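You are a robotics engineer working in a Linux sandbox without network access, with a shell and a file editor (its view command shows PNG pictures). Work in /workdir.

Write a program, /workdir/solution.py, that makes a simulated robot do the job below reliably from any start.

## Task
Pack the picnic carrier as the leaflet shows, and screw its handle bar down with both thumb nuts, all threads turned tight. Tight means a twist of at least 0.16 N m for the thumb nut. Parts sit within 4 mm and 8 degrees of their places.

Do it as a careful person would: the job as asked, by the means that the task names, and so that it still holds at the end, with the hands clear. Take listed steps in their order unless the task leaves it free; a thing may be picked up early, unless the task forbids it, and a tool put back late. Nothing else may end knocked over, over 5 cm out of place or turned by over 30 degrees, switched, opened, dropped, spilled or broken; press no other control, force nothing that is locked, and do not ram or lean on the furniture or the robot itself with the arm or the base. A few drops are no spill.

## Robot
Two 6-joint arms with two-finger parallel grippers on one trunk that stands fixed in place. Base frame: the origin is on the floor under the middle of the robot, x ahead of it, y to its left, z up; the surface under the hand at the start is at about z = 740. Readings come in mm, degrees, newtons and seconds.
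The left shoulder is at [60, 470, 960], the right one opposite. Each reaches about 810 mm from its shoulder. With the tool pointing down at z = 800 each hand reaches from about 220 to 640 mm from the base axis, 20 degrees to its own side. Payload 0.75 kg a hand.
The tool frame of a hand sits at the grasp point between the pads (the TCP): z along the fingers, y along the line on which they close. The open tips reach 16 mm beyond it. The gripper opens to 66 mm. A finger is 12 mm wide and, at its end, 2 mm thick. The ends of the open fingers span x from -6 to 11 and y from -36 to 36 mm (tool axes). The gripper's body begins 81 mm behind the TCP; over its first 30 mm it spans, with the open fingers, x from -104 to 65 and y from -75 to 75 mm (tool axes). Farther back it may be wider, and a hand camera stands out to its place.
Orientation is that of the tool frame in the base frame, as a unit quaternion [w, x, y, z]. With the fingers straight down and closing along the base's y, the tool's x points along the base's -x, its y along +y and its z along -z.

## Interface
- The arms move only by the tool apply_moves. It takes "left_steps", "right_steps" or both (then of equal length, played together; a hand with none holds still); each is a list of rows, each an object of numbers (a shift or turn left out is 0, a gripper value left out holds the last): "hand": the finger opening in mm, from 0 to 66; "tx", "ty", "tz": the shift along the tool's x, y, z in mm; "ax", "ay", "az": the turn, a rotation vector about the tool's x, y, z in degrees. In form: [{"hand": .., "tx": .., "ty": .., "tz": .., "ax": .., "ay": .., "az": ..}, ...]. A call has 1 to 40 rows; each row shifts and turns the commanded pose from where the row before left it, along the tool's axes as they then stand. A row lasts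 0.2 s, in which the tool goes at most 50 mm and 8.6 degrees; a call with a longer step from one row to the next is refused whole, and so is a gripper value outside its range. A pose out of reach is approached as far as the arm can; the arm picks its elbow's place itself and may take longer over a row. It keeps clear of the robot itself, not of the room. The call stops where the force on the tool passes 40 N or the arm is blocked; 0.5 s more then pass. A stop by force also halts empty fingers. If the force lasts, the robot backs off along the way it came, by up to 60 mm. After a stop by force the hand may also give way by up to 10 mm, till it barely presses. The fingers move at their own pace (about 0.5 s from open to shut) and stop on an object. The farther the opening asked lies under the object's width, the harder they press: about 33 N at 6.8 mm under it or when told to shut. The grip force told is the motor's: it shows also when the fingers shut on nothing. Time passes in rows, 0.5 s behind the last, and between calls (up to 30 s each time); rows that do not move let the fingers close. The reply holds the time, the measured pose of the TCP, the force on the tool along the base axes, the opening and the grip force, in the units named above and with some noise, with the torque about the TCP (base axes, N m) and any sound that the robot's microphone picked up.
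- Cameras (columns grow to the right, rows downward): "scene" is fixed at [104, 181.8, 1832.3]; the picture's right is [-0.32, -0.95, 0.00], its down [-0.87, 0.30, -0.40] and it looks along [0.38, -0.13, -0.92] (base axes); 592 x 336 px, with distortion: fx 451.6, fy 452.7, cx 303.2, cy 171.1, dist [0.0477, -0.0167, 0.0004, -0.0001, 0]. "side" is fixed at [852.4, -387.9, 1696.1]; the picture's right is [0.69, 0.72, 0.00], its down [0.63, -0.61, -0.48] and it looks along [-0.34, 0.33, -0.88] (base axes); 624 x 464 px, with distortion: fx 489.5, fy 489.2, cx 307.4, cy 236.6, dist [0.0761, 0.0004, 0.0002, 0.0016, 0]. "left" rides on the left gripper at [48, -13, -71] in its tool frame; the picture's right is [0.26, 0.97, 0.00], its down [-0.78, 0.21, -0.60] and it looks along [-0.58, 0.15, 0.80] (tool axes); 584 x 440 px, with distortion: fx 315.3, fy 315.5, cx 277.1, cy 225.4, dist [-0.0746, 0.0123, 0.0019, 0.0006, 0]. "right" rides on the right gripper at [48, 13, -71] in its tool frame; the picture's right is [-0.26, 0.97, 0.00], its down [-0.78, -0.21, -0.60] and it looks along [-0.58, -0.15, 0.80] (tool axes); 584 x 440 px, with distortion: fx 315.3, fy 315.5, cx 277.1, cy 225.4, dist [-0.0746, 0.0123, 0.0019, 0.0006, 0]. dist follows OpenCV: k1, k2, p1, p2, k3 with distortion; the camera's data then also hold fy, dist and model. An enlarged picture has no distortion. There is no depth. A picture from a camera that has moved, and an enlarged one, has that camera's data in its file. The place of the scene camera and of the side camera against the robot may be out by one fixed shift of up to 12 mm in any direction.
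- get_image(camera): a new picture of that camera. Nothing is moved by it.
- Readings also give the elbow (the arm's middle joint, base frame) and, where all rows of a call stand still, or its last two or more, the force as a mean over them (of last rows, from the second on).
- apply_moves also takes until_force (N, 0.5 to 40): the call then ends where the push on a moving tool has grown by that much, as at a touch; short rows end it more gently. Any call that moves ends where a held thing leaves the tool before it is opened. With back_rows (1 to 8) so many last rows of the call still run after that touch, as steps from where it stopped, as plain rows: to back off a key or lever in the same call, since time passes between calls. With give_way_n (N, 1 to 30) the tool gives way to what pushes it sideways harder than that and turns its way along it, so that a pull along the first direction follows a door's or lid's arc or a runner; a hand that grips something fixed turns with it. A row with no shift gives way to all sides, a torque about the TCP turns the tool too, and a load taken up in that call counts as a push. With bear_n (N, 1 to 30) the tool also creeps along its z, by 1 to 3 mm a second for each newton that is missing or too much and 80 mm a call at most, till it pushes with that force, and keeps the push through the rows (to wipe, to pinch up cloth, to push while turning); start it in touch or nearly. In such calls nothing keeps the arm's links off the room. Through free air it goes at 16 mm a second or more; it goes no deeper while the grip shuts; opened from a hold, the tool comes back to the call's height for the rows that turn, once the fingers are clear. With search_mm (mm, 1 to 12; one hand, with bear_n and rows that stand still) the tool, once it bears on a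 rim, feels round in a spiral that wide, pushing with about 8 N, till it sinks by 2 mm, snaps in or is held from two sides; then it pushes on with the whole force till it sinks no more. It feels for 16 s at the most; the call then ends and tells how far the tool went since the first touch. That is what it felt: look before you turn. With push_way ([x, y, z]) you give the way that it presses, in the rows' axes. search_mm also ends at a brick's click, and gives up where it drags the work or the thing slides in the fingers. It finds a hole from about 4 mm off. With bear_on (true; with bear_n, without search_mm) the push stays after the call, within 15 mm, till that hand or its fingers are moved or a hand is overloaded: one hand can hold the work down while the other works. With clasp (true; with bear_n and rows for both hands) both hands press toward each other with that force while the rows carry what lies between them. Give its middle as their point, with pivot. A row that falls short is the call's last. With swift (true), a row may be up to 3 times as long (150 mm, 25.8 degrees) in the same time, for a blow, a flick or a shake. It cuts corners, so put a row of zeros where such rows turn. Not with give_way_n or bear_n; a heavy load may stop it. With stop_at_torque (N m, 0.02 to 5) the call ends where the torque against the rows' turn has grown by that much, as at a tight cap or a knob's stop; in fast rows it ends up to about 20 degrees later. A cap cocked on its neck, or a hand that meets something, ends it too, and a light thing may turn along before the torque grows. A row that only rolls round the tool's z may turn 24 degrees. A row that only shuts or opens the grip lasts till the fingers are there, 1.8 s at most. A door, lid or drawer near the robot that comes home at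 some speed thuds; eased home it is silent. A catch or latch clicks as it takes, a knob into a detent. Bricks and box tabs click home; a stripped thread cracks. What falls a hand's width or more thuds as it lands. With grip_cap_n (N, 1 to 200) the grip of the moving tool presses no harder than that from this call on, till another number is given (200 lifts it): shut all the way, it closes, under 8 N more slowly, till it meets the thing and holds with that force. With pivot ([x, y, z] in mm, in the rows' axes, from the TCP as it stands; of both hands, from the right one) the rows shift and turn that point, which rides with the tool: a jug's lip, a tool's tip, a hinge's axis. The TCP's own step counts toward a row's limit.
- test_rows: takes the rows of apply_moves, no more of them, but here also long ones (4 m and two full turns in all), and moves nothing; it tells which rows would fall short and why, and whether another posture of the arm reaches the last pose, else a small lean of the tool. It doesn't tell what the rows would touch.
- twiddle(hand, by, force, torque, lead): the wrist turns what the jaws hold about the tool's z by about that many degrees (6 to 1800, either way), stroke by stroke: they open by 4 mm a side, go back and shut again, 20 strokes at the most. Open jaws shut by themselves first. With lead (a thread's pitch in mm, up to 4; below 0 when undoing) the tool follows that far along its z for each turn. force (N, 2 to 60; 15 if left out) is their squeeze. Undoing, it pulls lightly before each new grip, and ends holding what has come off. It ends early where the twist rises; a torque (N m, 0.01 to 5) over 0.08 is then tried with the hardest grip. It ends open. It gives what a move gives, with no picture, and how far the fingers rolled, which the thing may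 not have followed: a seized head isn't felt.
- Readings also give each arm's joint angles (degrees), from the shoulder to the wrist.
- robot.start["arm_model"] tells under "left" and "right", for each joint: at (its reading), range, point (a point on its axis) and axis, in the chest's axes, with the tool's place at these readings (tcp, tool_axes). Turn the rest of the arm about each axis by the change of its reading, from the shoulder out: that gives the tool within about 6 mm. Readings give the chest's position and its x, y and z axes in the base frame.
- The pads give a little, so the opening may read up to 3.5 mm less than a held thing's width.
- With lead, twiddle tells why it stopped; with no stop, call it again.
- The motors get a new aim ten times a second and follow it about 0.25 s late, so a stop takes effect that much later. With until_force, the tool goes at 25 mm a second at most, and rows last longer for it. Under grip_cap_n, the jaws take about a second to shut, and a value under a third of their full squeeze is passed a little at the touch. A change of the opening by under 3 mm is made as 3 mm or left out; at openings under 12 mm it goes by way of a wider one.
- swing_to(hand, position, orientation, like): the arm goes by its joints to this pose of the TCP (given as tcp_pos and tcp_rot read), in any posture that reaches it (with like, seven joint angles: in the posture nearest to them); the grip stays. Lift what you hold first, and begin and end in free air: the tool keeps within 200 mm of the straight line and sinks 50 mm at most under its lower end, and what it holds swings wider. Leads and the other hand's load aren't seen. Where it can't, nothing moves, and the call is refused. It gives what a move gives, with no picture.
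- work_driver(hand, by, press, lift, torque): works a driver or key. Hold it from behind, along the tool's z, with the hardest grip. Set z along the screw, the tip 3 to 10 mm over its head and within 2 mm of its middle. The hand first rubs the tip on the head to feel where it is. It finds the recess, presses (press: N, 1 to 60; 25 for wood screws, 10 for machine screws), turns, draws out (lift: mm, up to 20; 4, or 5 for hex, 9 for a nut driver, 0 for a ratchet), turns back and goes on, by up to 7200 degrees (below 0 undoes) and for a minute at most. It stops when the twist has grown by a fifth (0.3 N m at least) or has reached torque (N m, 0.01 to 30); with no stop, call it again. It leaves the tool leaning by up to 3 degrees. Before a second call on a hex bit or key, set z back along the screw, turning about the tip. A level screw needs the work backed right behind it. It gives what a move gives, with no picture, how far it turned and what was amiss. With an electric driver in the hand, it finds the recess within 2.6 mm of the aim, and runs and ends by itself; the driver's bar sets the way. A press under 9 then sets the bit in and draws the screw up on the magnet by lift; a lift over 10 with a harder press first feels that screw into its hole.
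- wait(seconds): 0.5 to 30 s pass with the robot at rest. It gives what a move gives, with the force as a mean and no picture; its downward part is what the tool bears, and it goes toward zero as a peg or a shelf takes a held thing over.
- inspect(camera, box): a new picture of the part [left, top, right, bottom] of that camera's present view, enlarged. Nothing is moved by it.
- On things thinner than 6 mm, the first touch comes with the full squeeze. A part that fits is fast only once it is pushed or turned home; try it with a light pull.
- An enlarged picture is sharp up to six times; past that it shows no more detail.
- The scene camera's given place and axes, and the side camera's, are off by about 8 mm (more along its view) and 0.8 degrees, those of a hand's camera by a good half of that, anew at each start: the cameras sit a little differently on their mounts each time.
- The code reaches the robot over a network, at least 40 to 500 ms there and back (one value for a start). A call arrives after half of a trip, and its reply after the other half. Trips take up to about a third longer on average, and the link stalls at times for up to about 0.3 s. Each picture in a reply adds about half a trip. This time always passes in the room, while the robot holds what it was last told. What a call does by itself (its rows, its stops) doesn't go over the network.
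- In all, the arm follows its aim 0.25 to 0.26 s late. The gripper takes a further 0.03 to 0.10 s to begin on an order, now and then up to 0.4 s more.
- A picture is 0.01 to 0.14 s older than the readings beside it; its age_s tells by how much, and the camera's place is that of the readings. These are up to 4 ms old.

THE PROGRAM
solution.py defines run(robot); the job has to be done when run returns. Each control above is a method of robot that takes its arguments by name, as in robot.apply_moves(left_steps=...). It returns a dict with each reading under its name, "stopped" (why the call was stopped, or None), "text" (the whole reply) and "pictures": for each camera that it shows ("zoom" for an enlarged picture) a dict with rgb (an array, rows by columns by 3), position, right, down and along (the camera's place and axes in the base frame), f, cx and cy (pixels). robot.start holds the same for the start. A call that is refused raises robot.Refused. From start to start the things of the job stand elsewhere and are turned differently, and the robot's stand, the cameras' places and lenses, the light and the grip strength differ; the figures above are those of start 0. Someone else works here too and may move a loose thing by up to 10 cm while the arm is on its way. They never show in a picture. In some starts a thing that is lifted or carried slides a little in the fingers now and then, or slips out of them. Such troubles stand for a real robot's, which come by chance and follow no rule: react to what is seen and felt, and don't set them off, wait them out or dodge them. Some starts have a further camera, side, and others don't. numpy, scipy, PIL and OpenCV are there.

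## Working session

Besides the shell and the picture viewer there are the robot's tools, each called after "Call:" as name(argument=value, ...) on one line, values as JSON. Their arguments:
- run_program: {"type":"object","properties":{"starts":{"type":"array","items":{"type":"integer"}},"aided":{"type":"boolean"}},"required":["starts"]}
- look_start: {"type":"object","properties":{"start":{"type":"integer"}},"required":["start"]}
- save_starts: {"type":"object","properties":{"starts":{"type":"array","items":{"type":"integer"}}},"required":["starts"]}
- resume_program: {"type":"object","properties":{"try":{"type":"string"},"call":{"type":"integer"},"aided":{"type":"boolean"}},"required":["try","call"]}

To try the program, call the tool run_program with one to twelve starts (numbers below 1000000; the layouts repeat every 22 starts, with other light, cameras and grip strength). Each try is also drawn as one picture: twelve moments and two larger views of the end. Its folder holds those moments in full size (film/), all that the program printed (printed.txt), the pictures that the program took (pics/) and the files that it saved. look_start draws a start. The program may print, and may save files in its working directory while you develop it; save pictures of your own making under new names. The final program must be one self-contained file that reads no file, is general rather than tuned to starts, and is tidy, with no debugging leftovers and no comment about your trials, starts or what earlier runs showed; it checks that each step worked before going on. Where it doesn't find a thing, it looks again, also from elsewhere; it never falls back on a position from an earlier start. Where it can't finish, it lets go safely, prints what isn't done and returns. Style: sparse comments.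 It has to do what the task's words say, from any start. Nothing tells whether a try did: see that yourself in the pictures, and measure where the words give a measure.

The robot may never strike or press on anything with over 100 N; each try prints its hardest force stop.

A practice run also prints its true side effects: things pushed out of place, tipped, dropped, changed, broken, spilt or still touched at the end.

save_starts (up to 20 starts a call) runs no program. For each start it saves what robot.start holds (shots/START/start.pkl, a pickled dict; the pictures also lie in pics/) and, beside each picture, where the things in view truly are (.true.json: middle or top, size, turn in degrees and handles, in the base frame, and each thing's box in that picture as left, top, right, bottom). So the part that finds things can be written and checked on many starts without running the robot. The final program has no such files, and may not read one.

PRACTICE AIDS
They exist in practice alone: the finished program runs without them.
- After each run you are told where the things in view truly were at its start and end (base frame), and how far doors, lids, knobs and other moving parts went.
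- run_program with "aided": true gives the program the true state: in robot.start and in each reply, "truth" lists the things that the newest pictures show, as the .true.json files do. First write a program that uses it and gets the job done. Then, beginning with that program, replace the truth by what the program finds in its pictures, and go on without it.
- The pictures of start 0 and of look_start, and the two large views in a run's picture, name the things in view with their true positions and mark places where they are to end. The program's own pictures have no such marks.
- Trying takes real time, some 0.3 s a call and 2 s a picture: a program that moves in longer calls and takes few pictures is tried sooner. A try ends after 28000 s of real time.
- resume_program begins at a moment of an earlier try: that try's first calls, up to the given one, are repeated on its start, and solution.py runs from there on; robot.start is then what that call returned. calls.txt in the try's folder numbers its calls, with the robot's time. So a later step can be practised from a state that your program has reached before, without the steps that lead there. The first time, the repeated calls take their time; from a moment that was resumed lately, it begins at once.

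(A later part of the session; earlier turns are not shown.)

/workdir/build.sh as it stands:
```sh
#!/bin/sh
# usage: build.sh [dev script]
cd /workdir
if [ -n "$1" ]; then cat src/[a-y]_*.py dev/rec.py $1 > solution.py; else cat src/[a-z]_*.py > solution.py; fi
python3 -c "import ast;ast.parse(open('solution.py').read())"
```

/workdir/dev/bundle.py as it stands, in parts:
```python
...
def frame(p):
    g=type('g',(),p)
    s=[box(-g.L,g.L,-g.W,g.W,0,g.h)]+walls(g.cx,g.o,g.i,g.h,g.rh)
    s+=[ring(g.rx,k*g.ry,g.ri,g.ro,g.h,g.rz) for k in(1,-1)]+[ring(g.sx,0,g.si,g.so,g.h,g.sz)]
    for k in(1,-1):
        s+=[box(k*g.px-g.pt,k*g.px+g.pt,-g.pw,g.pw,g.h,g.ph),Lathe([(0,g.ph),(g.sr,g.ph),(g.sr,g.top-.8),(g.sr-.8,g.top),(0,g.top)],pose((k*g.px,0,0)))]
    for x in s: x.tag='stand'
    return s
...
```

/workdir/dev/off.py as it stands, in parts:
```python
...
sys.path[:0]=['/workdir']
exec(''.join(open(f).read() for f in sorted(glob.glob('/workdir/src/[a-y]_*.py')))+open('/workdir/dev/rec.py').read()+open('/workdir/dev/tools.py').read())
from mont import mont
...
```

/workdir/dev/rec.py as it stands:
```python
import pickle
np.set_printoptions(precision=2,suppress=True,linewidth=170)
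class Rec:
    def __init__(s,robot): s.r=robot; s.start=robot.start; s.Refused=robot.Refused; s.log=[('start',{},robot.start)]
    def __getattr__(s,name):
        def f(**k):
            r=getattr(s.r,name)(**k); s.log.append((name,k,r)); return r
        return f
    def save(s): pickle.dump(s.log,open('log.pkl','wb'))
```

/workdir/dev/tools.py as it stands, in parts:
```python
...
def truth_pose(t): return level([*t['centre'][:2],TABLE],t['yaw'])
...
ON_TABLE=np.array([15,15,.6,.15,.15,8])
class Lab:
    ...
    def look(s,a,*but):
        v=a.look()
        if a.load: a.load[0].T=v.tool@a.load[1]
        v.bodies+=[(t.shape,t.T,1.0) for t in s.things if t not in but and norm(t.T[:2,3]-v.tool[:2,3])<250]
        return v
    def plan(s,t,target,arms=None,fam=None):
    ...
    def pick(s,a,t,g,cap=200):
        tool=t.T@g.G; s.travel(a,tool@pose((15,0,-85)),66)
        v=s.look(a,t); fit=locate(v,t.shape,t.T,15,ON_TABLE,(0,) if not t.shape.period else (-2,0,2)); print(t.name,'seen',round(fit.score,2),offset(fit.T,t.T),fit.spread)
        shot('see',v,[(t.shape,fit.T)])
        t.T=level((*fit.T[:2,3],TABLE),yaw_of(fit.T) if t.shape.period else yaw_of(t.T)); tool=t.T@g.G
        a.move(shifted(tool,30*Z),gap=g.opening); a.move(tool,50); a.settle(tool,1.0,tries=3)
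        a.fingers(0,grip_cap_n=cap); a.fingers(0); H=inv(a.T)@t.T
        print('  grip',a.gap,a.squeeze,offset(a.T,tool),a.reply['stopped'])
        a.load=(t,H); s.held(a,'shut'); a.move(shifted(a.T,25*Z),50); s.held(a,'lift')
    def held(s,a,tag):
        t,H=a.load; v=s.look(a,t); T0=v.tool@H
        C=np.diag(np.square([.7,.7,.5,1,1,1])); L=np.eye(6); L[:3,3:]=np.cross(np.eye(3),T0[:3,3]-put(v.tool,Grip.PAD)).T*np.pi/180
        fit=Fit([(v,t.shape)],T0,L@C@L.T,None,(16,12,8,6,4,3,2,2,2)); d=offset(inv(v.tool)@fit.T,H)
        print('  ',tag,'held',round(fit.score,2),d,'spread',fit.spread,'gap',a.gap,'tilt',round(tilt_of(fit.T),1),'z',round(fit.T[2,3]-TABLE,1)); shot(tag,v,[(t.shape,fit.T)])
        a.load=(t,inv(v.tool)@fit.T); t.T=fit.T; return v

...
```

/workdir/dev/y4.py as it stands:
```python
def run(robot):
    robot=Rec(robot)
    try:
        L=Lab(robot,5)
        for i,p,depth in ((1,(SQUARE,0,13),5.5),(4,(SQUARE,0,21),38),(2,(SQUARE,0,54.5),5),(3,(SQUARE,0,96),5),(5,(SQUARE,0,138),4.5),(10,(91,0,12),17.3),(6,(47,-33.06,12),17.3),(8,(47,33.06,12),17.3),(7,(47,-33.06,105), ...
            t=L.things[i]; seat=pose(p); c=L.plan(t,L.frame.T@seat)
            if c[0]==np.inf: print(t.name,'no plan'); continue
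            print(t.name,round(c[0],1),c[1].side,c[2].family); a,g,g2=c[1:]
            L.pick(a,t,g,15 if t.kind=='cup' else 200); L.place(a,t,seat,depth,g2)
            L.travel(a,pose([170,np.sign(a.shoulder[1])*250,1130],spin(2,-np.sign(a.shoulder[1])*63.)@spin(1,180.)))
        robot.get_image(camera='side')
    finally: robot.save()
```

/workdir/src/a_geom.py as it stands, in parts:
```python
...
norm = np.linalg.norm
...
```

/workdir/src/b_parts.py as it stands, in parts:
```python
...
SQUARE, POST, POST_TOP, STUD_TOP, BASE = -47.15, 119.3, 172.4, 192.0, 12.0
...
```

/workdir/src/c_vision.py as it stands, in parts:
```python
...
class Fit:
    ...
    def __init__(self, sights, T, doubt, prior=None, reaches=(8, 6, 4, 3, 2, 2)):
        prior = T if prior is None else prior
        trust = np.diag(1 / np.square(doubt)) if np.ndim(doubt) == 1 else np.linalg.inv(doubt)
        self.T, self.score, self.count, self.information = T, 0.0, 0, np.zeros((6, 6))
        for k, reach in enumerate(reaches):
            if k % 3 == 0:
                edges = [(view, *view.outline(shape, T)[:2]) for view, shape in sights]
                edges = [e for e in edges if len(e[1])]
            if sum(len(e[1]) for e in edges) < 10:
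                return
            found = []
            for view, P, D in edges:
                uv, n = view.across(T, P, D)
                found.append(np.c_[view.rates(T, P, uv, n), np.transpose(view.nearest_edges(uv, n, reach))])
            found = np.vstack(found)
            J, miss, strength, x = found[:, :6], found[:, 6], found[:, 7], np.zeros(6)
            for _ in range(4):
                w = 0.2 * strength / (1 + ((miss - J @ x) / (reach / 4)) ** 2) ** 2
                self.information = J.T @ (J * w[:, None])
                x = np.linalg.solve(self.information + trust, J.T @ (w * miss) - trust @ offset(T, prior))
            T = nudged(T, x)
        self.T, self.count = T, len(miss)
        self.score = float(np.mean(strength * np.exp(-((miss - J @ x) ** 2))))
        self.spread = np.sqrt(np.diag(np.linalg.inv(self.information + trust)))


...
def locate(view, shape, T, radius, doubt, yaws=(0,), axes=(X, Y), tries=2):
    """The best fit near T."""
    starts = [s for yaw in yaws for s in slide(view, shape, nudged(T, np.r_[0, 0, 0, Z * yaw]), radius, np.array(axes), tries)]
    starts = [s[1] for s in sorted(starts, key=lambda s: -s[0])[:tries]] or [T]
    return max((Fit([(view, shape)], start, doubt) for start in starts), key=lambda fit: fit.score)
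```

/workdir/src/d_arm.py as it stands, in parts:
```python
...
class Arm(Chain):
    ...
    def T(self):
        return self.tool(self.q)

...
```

```bash
cd /workdir; python3 - <<'E'
s=open('src/c_vision.py').read()
s=s.replace("self.T, self.score, self.count, self.information = T, 0.0, 0, np.zeros((6, 6))","self.T, self.score, self.count, self.information, self.spread = T, 0.0, 0, np.zeros((6, 6)), np.full(6, 99.0)")
open('src/c_vision.py','w').write(s)
s=open('dev/tools.py').read()
s=s.replace('''        v=s.look(a,t); fit=locate(v,t.shape,t.T,15,ON_TABLE,(0,) if''','''        tr=[truth_pose(x) for x in s.robot.get_image(camera=a.side).get('truth',[]) if x['name']==t.name]
        if tr and min(norm((x-t.T)[:2,3]) for x in tr)>15:
            t.T=min(tr,key=lambda x:norm((x-t.T)[:2,3])); print('MOVED',t.name); return False
        v=s.look(a,t); fit=locate(v,t.shape,t.T,15,ON_TABLE,(0,) if''').replace("s.held(a,'lift')\n","s.held(a,'lift'); return True\n")
open('dev/tools.py','w').write(s)
s=open('dev/y4.py').read()
s=s.replace("L.pick(a,t,g,15 if t.kind=='cup' else 200); L.place","while not L.pick(a,t,g,15 if t.kind=='cup' else 200): a,g,g2=L.plan(t,L.frame.T@seat,[a])[1:]\n            L.place")
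s=s.replace("(1,(SQUARE,0,13),5.5),(4,(SQUARE,0,21),38),(2,(SQUARE,0,54.5),5),(3,(SQUARE,0,96),5),(5,(SQUARE,0,138),4.5)","(1,(SQUARE,0,14),5),(4,(SQUARE,0,22),38),(2,(SQUARE,0,56),5),(3,(SQUARE,0,98),5),(5,(SQUARE,0,140),4.5)")
open('dev/y4.py','w').write(s)
E
./build.sh "dev/tools.py dev/y4.py"
```

```text
(no output)
```

Call:
run_program(starts=[15], aided=true)

```text
start 15: the program ran to its end; ended at 455 s after 335 calls; force stops 0; side effects: none; picture: runs/016_start15/film.png
truly, at the start (base frame, mm): carrier frame middle [352.0, 39.0, 836.0], turned -90.0 degrees; green tier middle [623.0, 435.0, 763.0], turned 158.0 degrees; white tier middle [369.0, 450.0, 763.0], turned -79.0 degrees; pink tier middle [469.0, 261.0, 763.0], turned -106.0 degrees; cross divider middle [367.0, -155.0, 755.0], turned -90.0 degrees; tier lid middle [319.0, 268.0, 754.0], turned -90.0 degrees; sake flask middle [504.0, -82.0, 798.0], turned 88.0 degrees; sake cup middle [510.0, -199.0, 754.0], turned 10.0 degrees; sake flask middle [597.0, 140.0, 798.0], turned 125.0 degrees; sake cup middle [376.0, -267.0, 754.0], turned -105.0 degrees; spice shaker middle [481.0, 118.0, 780.0], turned 58.0 degrees; handle bar middle [409.0, -443.0, 765.0], turned 47.0 degrees; thumb nut middle [742.0, -277.0, 748.0], turned 45.0 degrees; thumb nut middle [622.0, -385.0, 748.0], turned -4.0 degrees
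truly, at the end (base frame, mm): carrier frame middle [352.0, 39.0, 836.0], turned -90.0 degrees; green tier middle [352.0, 86.0, 778.0], turned -180.0 degrees; white tier middle [352.0, 85.0, 820.0], turned -90.0 degrees; pink tier middle [352.0, 85.0, 862.0], turned 180.0 degrees; tier lid middle [352.0, 85.0, 895.0], turned -90.0 degrees; sake flask middle [319.0, -8.0, 812.0], turned -105.0 degrees; sake cup middle [321.0, -7.0, 864.0], turned 48.0 degrees; sake flask middle [385.0, -9.0, 812.0], turned -180.0 degrees; sake cup middle [385.0, -7.0, 864.0], turned -43.0 degrees; spice shaker middle [481.0, 118.0, 780.0], turned 58.0 degrees; handle bar middle [354.0, 40.0, 947.0], turned 91.0 degrees; thumb nut middle [742.0, -277.0, 748.0], turned 45.0 degrees; thumb nut middle [622.0, -385.0, 748.0], turned -4.0 degrees
0.05  0.12 -0.05  0.  ] spread [0.22 0.22 0.28 0.44 0.54 1.  ] gap 40.3 tilt 0.5 z 146.3
     frame 0.46 [-0.12  0.08  0.4   0.03 -0.03 -0.04] [0.26 0.22 0.25 0.11 0.13 0.14]
   low held 0.51 [-0.03  0.02 -0.05 -0.01 -0.08  0.  ] spread [0.21 0.22 0.28 0.45 0.52 1.  ] gap 40.3 tilt 0.3 z 131.8
     frame 0.5 [ 0.02  0.04 -0.04  0.06 -0.02 -0.01] [0.25 0.21 0.22 0.11 0.13 0.15]
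   aligned True [ 0.2  -0.03 26.32  0.04  0.19 -0.21]
   down 20 [ 0.48  0.93 21.79  0.47 -0.18  0.21] [13.9, 17.7, 0.0] None
   down -3 [ 0.78  2.29  4.67  0.75 -0.38  0.42] [7.5, 10.4, 11.1] None
   down held 0.49 [-0.01  0.02 -0.13 -0.2   0.51  0.  ] spread [0.22 0.25 0.3  0.48 0.53 1.  ] gap 40.3 tilt 0.4 z 110.3
     frame 0.45 [ 0.28  0.08  0.19  0.02  0.02 -0.03] [0.24 0.2  0.24 0.12 0.13 0.16]
   rel [-2.28  0.45  4.64  0.35  0.06 45.97]
     frame 0.5 [-0.22 -0.16 -0.19 -0.03 -0.01  0.09] [0.27 0.23 0.25 0.11 0.14 0.13]
   RESULT sake cup 0.55 [-1.68  0.21  5.23 -0.04  0.33 -0.  ] [0.31 0.68 1.04 1.19 0.83 3.  ]
handle bar 3.2 right (0, -20)
handle bar seen 0.67 [-1.32 -1.28 -0.04 -0.01  0.    0.42] [0.57 0.5  0.52 0.14 0.14 0.17]
  grip 10.1 30.2 [-0.15  0.15  0.55  0.05  0.15  0.06] None
   shut held 0.54 [-0.03 -0.34 -0.03  0.75 -0.03  0.03] spread [0.69 0.71 0.45 0.67 0.69 0.43] gap 10.1 tilt 0.6 z 0.0
   lift held 0.63 [ 0.02 -0.07 -0.05  0.18  0.05 -0.14] spread [0.67 0.7  0.43 0.65 0.68 0.4 ] gap 10.1 tilt 0.9 z 25.8
   hover held 0.41 [-0.11  0.65  0.22  0.03 -0.24  0.53] spread [0.25 0.97 0.46 0.93 0.44 0.47] gap 10.1 tilt 0.2 z 204.7
     frame 0.86 [-0.08  0.13  0.07  0.01  0.   -0.2 ] [0.54 0.63 0.49 0.19 0.19 0.38]
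   low held 0.48 [ 0.   -0.18  0.08  0.19 -0.03  0.1 ] spread [0.23 0.97 0.46 0.93 0.35 0.42] gap 10.1 tilt 0.0 z 194.1
     frame 0.78 [ 0.4  -0.22 -0.27 -0.    0.01  0.02] [0.53 0.61 0.48 0.19 0.19 0.37]
   aligned True [-0.38 -0.33 22.53 -0.01  0.01 -0.11]
   down 15.600000000000001 [ 0.82  0.9  20.43  0.23 -0.23 -0.14] [0.2, 2.2, 3.2] None
   down -3 [ 2.55  4.2  12.91  1.55 -0.9   0.02] [1.7, 3.5, 11.4] None
   down held 0.44 [ 0.11  0.57 -0.12 -0.82  0.2  -0.6 ] spread [0.22 0.95 0.43 0.89 0.46 0.46] gap 10.1 tilt 1.4 z 185.8
     frame 0.84 [-0.29  0.23  0.13  0.01 -0.   -0.11] [0.51 0.61 0.45 0.19 0.19 0.35]
   rel [  -3.82    2.2    12.85   -2.05    0.39 -178.96]
     frame 0.97 [-0.05  0.49  0.05 -0.01 -0.    0.18] [0.62 0.84 0.62 0.2  0.19 0.44]
   RESULT handle bar 0.65 [-0.71  3.21  7.9   6.41  1.2   1.46] [0.44 1.6  1.91 0.98 0.54 0.29]
```

```bash
cd /workdir; grep -v "held\|  frame" runs/016_start15/printed.txt | tail -n +7 | cut -c1-150
```

```text
green tier 0.0 left ((0, 180), 0)
green tier seen 0.64 [-4.23  1.79  0.28 -0.02  0.   -0.2 ] [0.15 0.16 0.28 0.13 0.14 0.12]
  grip 4.4 29.8 [ 0.09 -0.26  0.71 -0.21 -0.04 -0.22] None
   aligned True [-0.21  0.19  8.51  0.16  0.14 -0.21]
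   down 1 [ 0.1  -1.22  3.01 -0.22  0.02 -0.36] [1.8, -1.4, 2.7] None
   down -3 [ 0.1  -1.12  2.31 -0.22  0.02 -0.36] [-0.7, 1.3, 8.0] None
   rel [  1.     0.29   2.93  -0.02   0.36 -90.27]
   RESULT green tier 0.66 [ 0.13 -0.34  0.38  0.32  0.14 -0.32] [0.18 0.27 0.3  0.26 0.29 0.14]
cross divider 3.4 right ((0, 0), -20)
cross divider seen 0.7 [-2.25  0.45 -0.06  0.    0.    0.28] [0.22 0.57 0.53 0.15 0.14 0.27]
  grip 2.9 30.2 [ 1.5   1.22 -0.13 -0.19 -0.15 -0.15] None
   aligned True [-0.08  0.16 40.26  0.14  0.24 -0.13]
   down 34 [ 0.61 -0.49 36.4   0.21 -0.34 -0.05] [1.7, 3.9, 3.4] None
   down -3 [-0.07  0.77  0.06  0.31 -0.4  -0.  ] [1.6, 0.1, 3.4] None
   rel [-0.44 -0.36  0.19  0.21  0.35 -0.01]
   RESULT cross divider 0.72 [-0.69  0.85  0.79 -0.01  0.59 -0.84] [0.44 1.58 1.27 2.35 0.74 0.5 ]
white tier 0.0 left ((0, 180), 0)
white tier seen 0.72 [-4.14  0.74  0.23 -0.01 -0.    0.49] [0.11 0.17 0.25 0.13 0.13 0.12]
  grip 4.4 30.0 [-0.38 -0.63 -0.97 -0.02  0.2  -0.33] None
   aligned False [-0.48  0.33  8.46  0.34 -0.04 -0.17]
   down 1 [ 0.57 -0.43  2.47 -0.11 -0.29 -0.17] [0.7, -2.4, 3.3] None
   down -3 [ 0.28 -0.54 -0.14 -0.23 -0.18 -0.05] [3.9, -6.5, 8.4] None
   rel [-0.12  0.72  0.18  0.58  0.03 -0.12]
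   RESULT white tier 0.67 [ 0.18  0.95  0.27  0.28 -0.17 -0.3 ] [0.12 0.24 0.25 0.23 0.24 0.12]
pink tier 0.0 left ((0, 0), 0)
pink tier seen 0.68 [-3.75  1.12  0.23 -0.02  0.01  0.16] [0.23 0.15 0.27 0.14 0.14 0.22]
  grip 4.4 29.9 [-0.93  0.07  0.45  0.04  0.24 -0.11] None
   aligned True [-0.39 -0.14  8.44  0.03 -0.29 -0.18]
   down 1 [ 0.45  0.49  0.67  0.1   0.16 -0.14] [-0.5, -0.4, 2.7] None
   down -3 [ 1.11 -0.19  0.06 -0.14  0.07 -0.14] [3.1, -4.1, 7.8] None
   rel [  0.1    0.99   0.35  -0.22  -0.38 -90.21]
   RESULT pink tier 0.71 [ 0.4   0.45  0.35 -0.32 -0.37 -0.15] [0.17 0.46 0.28 0.65 0.36 0.18]
tier lid 0.0 left (15, 0)
tier lid seen 0.79 [-3.75  0.74  0.4   0.01 -0.01  0.29] [0.19 0.17 0.36 0.14 0.14 0.31]
  grip 21.9 30.0 [-0.7   0.64 -1.15  0.24  0.15  0.06] None
   aligned True [ 0.06  0.25  7.35 -0.03 -0.07 -0.07]
   down 0.5 [ 1.21 -1.59  3.2  -0.44 -0.38  0.05] [1.2, -0.3, 5.4] None
   down -3 [ 0.63 -1.46  1.12 -0.35 -0.25 -0.18] [2.1, -3.0, 9.6] None
   rel [ 1.19  0.49  1.17 -0.14  0.17  0.01]
   RESULT tier lid 0.73 [ 0.94  0.2   0.75 -0.19 -0.01  0.18] [0.15 0.19 0.4  0.42 0.37 0.25]
spice shaker no plan
sake flask 2.6 right ((0, 0), 10)
sake flask seen 0.51 [-2.5  -0.27  0.03  0.   -0.    0.  ] [0.39 0.33 0.58 0.14 0.15 8.  ]
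  grip 24.3 29.7 [-0.95 -0.55 -1.79 -0.13  0.12 -0.03] None
   aligned True [ 0.25  0.39 19.64  0.06  0.03 -0.04]
   down 13.3 [ 0.5  -0.37 13.64  0.14 -0.09 -0.15] [2.8, 8.2, 0.0] None
   down -3 [ 0.53  0.76  2.31  0.39 -0.36 -0.42] [0.8, 0.9, 1.0] None
   rel [ -0.82   0.4    2.2    0.12   0.58 -15.54]
   RESULT sake flask 0.63 [-0.96  0.65  3.28 -0.07  0.33 -0.  ] [0.42 0.55 1.53 0.36 0.32 3.  ]
sake flask 9.7 left ((0, 0), -20)
sake flask seen 0.42 [-1.87  0.31  0.09 -0.    0.01 -0.01] [0.7  0.36 0.58 0.14 0.15 8.  ]
  grip 24.1 29.9 [-0.19  0.2   0.21  0.04 -0.11  0.12] None
   aligned False [ 0.72  0.55 16.75  0.11  0.13  0.16]
   down 13.3 [-0.81 -0.07 12.06  0.07  0.12 -0.22] [11.0, -21.4, -3.5] None
   down -3 [ 1.16 -0.7   1.55 -0.21 -0.26 -0.04] [-8.0, 16.2, 0.3] None
   rel [  1.02   0.42   1.85   0.15  -0.43 -90.34]
   RESULT sake flask 0.52 [-0.67  0.48  1.73 -0.02  0.27  0.  ] [1.29 1.55 1.29 0.76 0.68 3.  ]
sake cup 0.7 right ((0, 0), 0)
sake cup seen 0.56 [-2.03  0.29 -0.01 -0.    0.   -0.01] [0.28 0.23 0.55 0.15 0.15 8.  ]
  grip 40.3 14.2 [ 1.19  0.28 -0.25  0.09 -0.01 -0.23] None
   aligned True [ 0.15 -0.36 26.54 -0.26  0.1  -0.17]
   down 20 [ 1.21  0.27 20.9   0.08 -0.31 -0.2 ] [1.9, 2.3, 4.1] None
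   down -3 [ 2.23  2.02  5.93  0.78 -0.64 -0.15] [1.4, 5.1, 12.6] None
   rel [ -1.63   2.36   6.36   0.69  -0.19 135.06]
   RESULT sake cup 0.6 [-1.23  2.03  4.98  0.7  -0.61  0.  ] [0.4  0.38 0.9  0.85 0.88 3.  ]
sake cup 1.2 right ((0, 0), 0)
sake cup seen 0.54 [-1.93  0.05 -0.   -0.   -0.   -0.  ] [0.28 0.24 0.56 0.15 0.15 8.  ]
  grip 40.3 14.8 [ 0.39  0.88 -0.76  0.14 -0.17 -0.44] None
   aligned True [ 0.2  -0.03 26.32  0.04  0.19 -0.21]
   down 20 [ 0.48  0.93 21.79  0.47 -0.18  0.21] [13.9, 17.7, 0.0] None
   down -3 [ 0.78  2.29  4.67  0.75 -0.38  0.42] [7.5, 10.4, 11.1] None
   rel [-2.28  0.45  4.64  0.35  0.06 45.97]
   RESULT sake cup 0.55 [-1.68  0.21  5.23 -0.04  0.33 -0.  ] [0.31 0.68 1.04 1.19 0.83 3.  ]
handle bar 3.2 right (0, -20)
handle bar seen 0.67 [-1.32 -1.28 -0.04 -0.01  0.    0.42] [0.57 0.5  0.52 0.14 0.14 0.17]
  grip 10.1 30.2 [-0.15  0.15  0.55  0.05  0.15  0.06] None
   aligned True [-0.38 -0.33 22.53 -0.01  0.01 -0.11]
   down 15.600000000000001 [ 0.82  0.9  20.43  0.23 -0.23 -0.14] [0.2, 2.2, 3.2] None
   down -3 [ 2.55  4.2  12.91  1.55 -0.9   0.02] [1.7, 3.5, 11.4] None
   rel [  -3.82    2.2    12.85   -2.05    0.39 -178.96]
   RESULT handle bar 0.65 [-0.71  3.21  7.9   6.41  1.2   1.46] [0.44 1.6  1.91 0.98 0.54 0.29]
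```

```bash
cd /workdir && ls && wc -l src/* dev/* && cat build.sh && cat src/a_geom.py src/b_parts.py
```

```text
build.sh
dev
lay.py
mont.py
pics
runs
shots
solution.py
src
start0
  171 src/a_geom.py
  102 src/b_parts.py
  126 src/c_vision.py
  173 src/d_arm.py
   79 src/e_calib.py
  123 src/f_plan.py
  167 dev/a_geom.py
    8 dev/b1.py
  127 dev/bundle.py
    8 dev/f0.py
    4 dev/f1.py
   63 dev/f2.py
    8 dev/g1.py
   45 dev/g2.py
   29 dev/k1.py
   13 dev/k2.py
   13 dev/k3.py
   34 dev/k4.py
   24 dev/k5.py
   25 dev/k6.py
   13 dev/off.py
    9 dev/rec.py
   27 dev/rect.py
  127 dev/tools.py
   23 dev/x1.py
   21 dev/x2.py
   32 dev/x3.py
   19 dev/x4.py
   45 dev/xlib.py
   24 dev/y1.py
   27 dev/y2.py
   14 dev/y3.py
   13 dev/y4.py
 1736 total
#!/bin/sh
# usage: build.sh [dev script]
cd /workdir
if [ -n "$1" ]; then cat src/[a-y]_*.py dev/rec.py $1 > solution.py; else cat src/[a-z]_*.py > solution.py; fi
python3 -c "import ast;ast.parse(open('solution.py').read())"
"""Pack the picnic carrier and screw its handle bar down."""
import copy
import functools
import itertools

import cv2
import numpy as np
from scipy.linalg import block_diag
from scipy.ndimage import gaussian_filter1d, maximum_filter
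from scipy.spatial import ConvexHull, cKDTree
from scipy.spatial.transform import Rotation

X, Y, Z = np.eye(3)
norm = np.linalg.norm


def turn(v):
    return Rotation.from_rotvec(np.radians(v)).as_matrix()


def turn_of(R):
    return np.degrees(Rotation.from_matrix(R).as_rotvec())


def pose(p=(0, 0, 0), R=None):
    T = np.eye(4)
    T[:3, 3] = p
    if R is not None:
        T[:3, :3] = R
    return T


def level(p, yaw=0.0):
    return pose(p, turn(Z * yaw))


def inv(T):
    return pose(-T[:3, :3].T @ T[:3, 3], T[:3, :3].T)


def put(T, P):
    return np.asarray(P, float) @ T[:3, :3].T + T[:3, 3]


def shifted(T, d):
    return pose(T[:3, 3] + d, T[:3, :3])


def nudged(T, x):
    """T shifted by x[:3] and turned about its own origin by x[3:], in the parent's axes."""
    return pose(T[:3, 3] + x[:3], turn(x[3:]) @ T[:3, :3])


def offset(A, B):
    """The nudge that takes B to A."""
    return np.concatenate([A[..., :3, 3] - B[:3, 3], turn_of(A[..., :3, :3] @ B[:3, :3].T)], -1)


def yaw_of(T):
    return np.degrees(np.arctan2(T[1, 0] - T[0, 1], T[0, 0] + T[1, 1]))


def tilt_of(T):
    return np.degrees(np.arccos(np.clip(T[2, 2], -1, 1)))


def wrap(a, period=360.0):
    return (a + period / 2) % period - period / 2


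def unit(v):
    return v / (norm(v, axis=-1, keepdims=True) + 1e-12)


class Block:
    """A convex solid."""

    def __init__(self, corners):
        self.corners = np.array(corners, float)
        hull = ConvexHull(self.corners)
        eq = hull.equations
        self.planes = eq[np.unique(eq.round(4), axis=0, return_index=True)[1]]
        self.sides = []
        for f, others in enumerate(hull.neighbors):
            for g in others:
                if g > f and eq[f, :3] @ eq[g, :3] < 0.9999:
                    i, j = sorted(set(hull.simplices[f]) & set(hull.simplices[g]))
                    self.sides.append((i, j, eq[f, :3], eq[g, :3]))
        self.sides.sort(key=lambda side: side[:2])

    def edges(self, eye, step):
        for i, j, m, n in self.sides:
            a, b = self.corners[i], self.corners[j]
            facing = (m @ (eye - a) > 0, n @ (eye - a) > 0)
            if any(facing):
                count = max(1, int(norm(b - a) / step))
                s = (np.arange(count)[:, None] + 0.5) / count
                yield a + s * (b - a), np.tile(unit(b - a), (count, 1)), not all(facing)

    def span(self, P, D, margin):
        """Where the rays (P, D) enter and leave this solid grown by margin."""
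        height = P @ self.planes[:, :3].T + self.planes[:, 3] - margin
        rate = D @ self.planes[:, :3].T
        t = -height / np.where(np.abs(rate) < 1e-9, 1e-9, rate)
        return np.where(rate <= -1e-9, t, 0).max(1).clip(0), np.where(rate > -1e-9, t, np.inf).min(1)

    def hit(self, P, D, margin):
        enter, leave = self.span(P, D, margin)
        return np.where(enter < leave, enter, np.inf)


def box(x0, x1, y0, y1, z0, z1):
    return Block(list(itertools.product((x0, x1), (y0, y1), (z0, z1))))


class Lathe:
    """A surface of revolution: a profile of (radius, height), run with the solid to its left."""

    def __init__(self, profile, at=None):
        self.profile = np.array(profile, float)
        self.at = np.eye(4) if at is None else at
        self.back = inv(self.at)
        run = unit(np.diff(self.profile, axis=0))
        self.normals = np.c_[run[:, 1], -run[:, 0]]
        self.corners = put(self.at, [(r * np.cos(a), r * np.sin(a), z) for r, z in self.profile
                                     for a in np.arange(16) * np.pi / 8])

    def edges(self, eye, step):
        e, R = put(self.back, eye), self.at[:3, :3]
        reach, bearing = np.hypot(e[0], e[1]), np.arctan2(e[1], e[0])
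        for k, (r, z) in enumerate(self.profile):
            pair = self.normals[[k - 1, k % len(self.normals)]]
            if r < 0.1 or k == len(self.normals):
                continue
            count = max(10, int(2 * np.pi * r / step))
            a = bearing + (np.arange(count) + 0.5) * 2 * np.pi / count
            facing = pair[:, :1] * (reach * np.cos(a - bearing) - r) + pair[:, 1:] * (e[2] - z) > 0
            P = np.c_[r * np.cos(a), r * np.sin(a), np.full(count, z)]
            T = np.c_[-np.sin(a), np.cos(a), np.zeros(count)]
            rim = facing[0] != facing[1]
            yield put(self.at, P[rim]), T[rim] @ R.T, True
            if pair[0] @ pair[1] < 0.85:
                yield put(self.at, P[facing.all(0)]), T[facing.all(0)] @ R.T, False
        for (r0, z0), (r1, z1), (nr, nz) in zip(self.profile, self.profile[1:], self.normals):
            c = (nr * r0 - nz * (e[2] - z0)) / (nr * reach + 1e-12)
            if nr < 0.05 or abs(c) >= 1:
                continue
            count = max(1, int(np.hypot(r1 - r0, z1 - z0) / step))
            s = (np.arange(count)[:, None] + 0.5) / count
            for a in (bearing + np.arccos(c), bearing - np.arccos(c)):
                p = put(self.at, [r0 * np.cos(a), r0 * np.sin(a), z0])
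                q = put(self.at, [r1 * np.cos(a), r1 * np.sin(a), z1])
                yield p + s * (q - p), np.tile(unit(q - p), (count, 1)), True

    def hit(self, P, D, margin):
        P, D = put(self.back, P), D @ self.at[:3, :3]
        nr, nz = self.normals.T
        (r0, z0), (r1, z1) = ((e + margin * self.normals).T for e in (self.profile[:-1], self.profile[1:]))
        z1 = np.where(np.abs(z1 - z0) < 1e-3, z0 - 1e-3 * nz, z1)
        slope = (r1 - r0) / (z1 - z0)
        u, v = r0 + slope * (P[:, 2:] - z0), slope * D[:, 2:]
        a = (D[:, :2] ** 2).sum(1, keepdims=True) - v * v
        b = (P[:, :2] * D[:, :2]).sum(1, keepdims=True) - u * v
        c = (P[:, :2] ** 2).sum(1, keepdims=True) - u * u
        root = np.sqrt(np.maximum(b * b - a * c, 0))
        best = np.full(len(P), np.inf)
        for t in ((-b + root) / (a + 1e-12), (-b - root) / (a + 1e-12)):
            z = P[:, 2:] + t * D[:, 2:]
            good = (root > 0) & (t > 0) & ((z - z0) * (z - z1) <= 0)
            best = np.minimum(best, np.where(good, t, np.inf).min(1))
        return best


TABLE = 740.0
SQUARE, POST, POST_TOP, STUD_TOP, BASE = -47.15, 119.3, 172.4, 192.0, 12.0


class Shape:
    """Solids that move as one. Glossy sides mirror what they stand on, so edges at the heights in `mute` are not used."""

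    def __init__(self, solids, mute=(), period=0):
        self.solids, self.mute, self.period = solids, mute, period
        self.corners = np.vstack([solid.corners for solid in solids])

    def edges(self, eye, step):
        out = []
        for k, solid in enumerate(self.solids):
            for P, D, rim in solid.edges(eye, step):
                out.append(np.c_[P, D, np.full(len(P), rim), np.full(len(P), k)])
        out = np.vstack(out)
        for k, z in self.mute:
            out = out[~(np.isin(out[:, 7], k) & (np.abs(out[:, 2] - z) < 0.1))]
        return out[:, :3], out[:, 3:6], out[:, 6] > 0

    def hit(self, P, D, margin):
        return np.min([solid.hit(P, D, margin) for solid in self.solids], 0)


class Group:
    """Several shapes, each at its pose."""

    def __init__(self, members):
        self.members = members

    def edges(self, eye, step):
        found = [(T, *shape.edges(put(inv(T), eye), step)) for shape, T in self.members]
        return (np.vstack([put(T, P) for T, P, _, _ in found]), np.vstack([D @ T[:3, :3].T for T, _, D, _ in found]),
                np.concatenate([rim for *_, rim in found]))

    def hit(self, P, D, margin):
        return np.min([shape.hit(put(inv(T), P), D @ T[:3, :3], margin) for shape, T in self.members], 0)


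def walls(x, outer, inner, z0, z1):
    return [box(x - outer, x + outer, inner, outer, z0, z1), box(x - outer, x + outer, -outer, -inner, z0, z1),
            box(x - outer, x - inner, -inner, inner, z0, z1), box(x + inner, x + outer, -inner, inner, z0, z1)]


def ring(x, y, inner, outer, z0, z1):
    return Lathe([(inner, z0), (outer, z0), (outer, z1), (inner, z1), (inner, z0)], pose((x, y, 0)))


def frame_shape():
    solids = [box(-127, 127, -68, 68, 0, BASE)] + walls(SQUARE, 55.25, 50, BASE, 18.2)
    solids += [ring(47, y, 22.9, 27.25, BASE, 29.3) for y in (33.06, -33.06)] + [ring(91, 0, 14.65, 18.4, BASE, 29.3)]
    for x in (POST, -POST):
        stud = [(0, POST_TOP), (2.9, POST_TOP), (2.9, STUD_TOP - 0.8), (2.1, STUD_TOP), (0, STUD_TOP)]
        solids += [box(x - 5.4, x + 5.4, -17.7, 17.7, BASE, POST_TOP), Lathe(stud, pose((x, 0, 0)))]
    return Shape(solids, [(0, 0), (range(1, 12), BASE), ((9, 11), POST_TOP)], 360)


def bar_shape():
    solids = [box(-131.15, 131.15, -17.8, 17.8, 0, 10.5), Lathe([(5.4, -40), (5.4, 40)], pose((0, 0, 43.3), turn(Y * 90)))]
    for side in (1, -1):
        solids += [ring(side * POST, 0, 3.4, 3.5, 10.5, 10.52),
                   Lathe([(0, 10.5), (7.8, 10.5), (7.8, 13.6), (5.4, 13.6), (5.4, 33)], pose((side * 50.15, 0, 0)))]
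    return Shape(solids, [(0, 0), ((3, 5), 10.5)], 180)


@functools.lru_cache(None)
def finger_shape(gap):
    rows = [(16, -1.7, 8.3, -0.1, 1.7), (-29, -17.6, 17.3, 4.4, 21.8), (-43, -23, 25, 5.5, 25), (-56, -29, 28, 6, 26),
            (-66, -24, 24, 6, 26)]
    return Shape([Block([(x, side * (gap / 2 + y), z) for z, x0, x1, y0, y1 in part for x in (x0, x1) for y in (y0, y1)])
                  for part in (rows[:2], rows[1:]) for side in (1, -1)])


class Tips(Shape):
    """The outline of the fingers' ends."""

    def __init__(self, gap):
        super().__init__(finger_shape(gap).solids[:2])

    def edges(self, eye, step):
        P, D, rim = super().edges(eye, step)
        keep = rim & (P[:, 2] > -12)
        return P[keep], D[keep], rim[keep]


SHAPES = {
    'frame': frame_shape(),
    'tier': Shape(walls(0, 54.93, 50.17, 4.6, 46) + [box(-50.17, 50.17, -50.17, 50.17, 4.6, 8.2)], period=90),
    'divider': Shape([box(-48.86, 48.86, -1.94, 1.94, 0, 31), box(-1.94, 1.94, -48.86, 48.86, 0, 31)], [((0, 1), 0)], 90),
    'lid': Shape([box(-54.9, 54.9, -54.9, 54.9, 4, 10), Lathe([(0, 10), (10.7, 10), (12.07, 26.7), (10.6, 29), (0, 29)])],
                 [(1, 10)], 90),
    'shaker': Shape([Lathe([(0, 0), (14.06, 0), (14.06, 69.7), (12.6, 71.5), (0, 71.5)]),
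                     Lathe([(0, 71.5), (3.7, 71.5), (4.9, 80), (0, 80)])]),
    'flask': Shape([Lathe([(0, 0), (20.5, 0), (22, 2), (22, 74.6), (19.07, 85.5), (12.4, 94.3), (12.4, 106), (0, 106)]),
                    Lathe([(0, 106), (12.75, 106), (12.75, 112.6), (10.6, 116), (0, 116)])]),
    'cup': Shape([Lathe([(0, 0), (21.54, 0), (19.05, 19.8), (16, 25), (12, 26), (12, 29), (0, 29)])]),
    'bar': bar_shape(),
    'nut': Shape([Lathe([(0, 0), (9.5, 0), (9.5, 4.9), (13.5, 4.9), (13.5, 14.9), (12.5, 16), (0, 16)])]),
}
```

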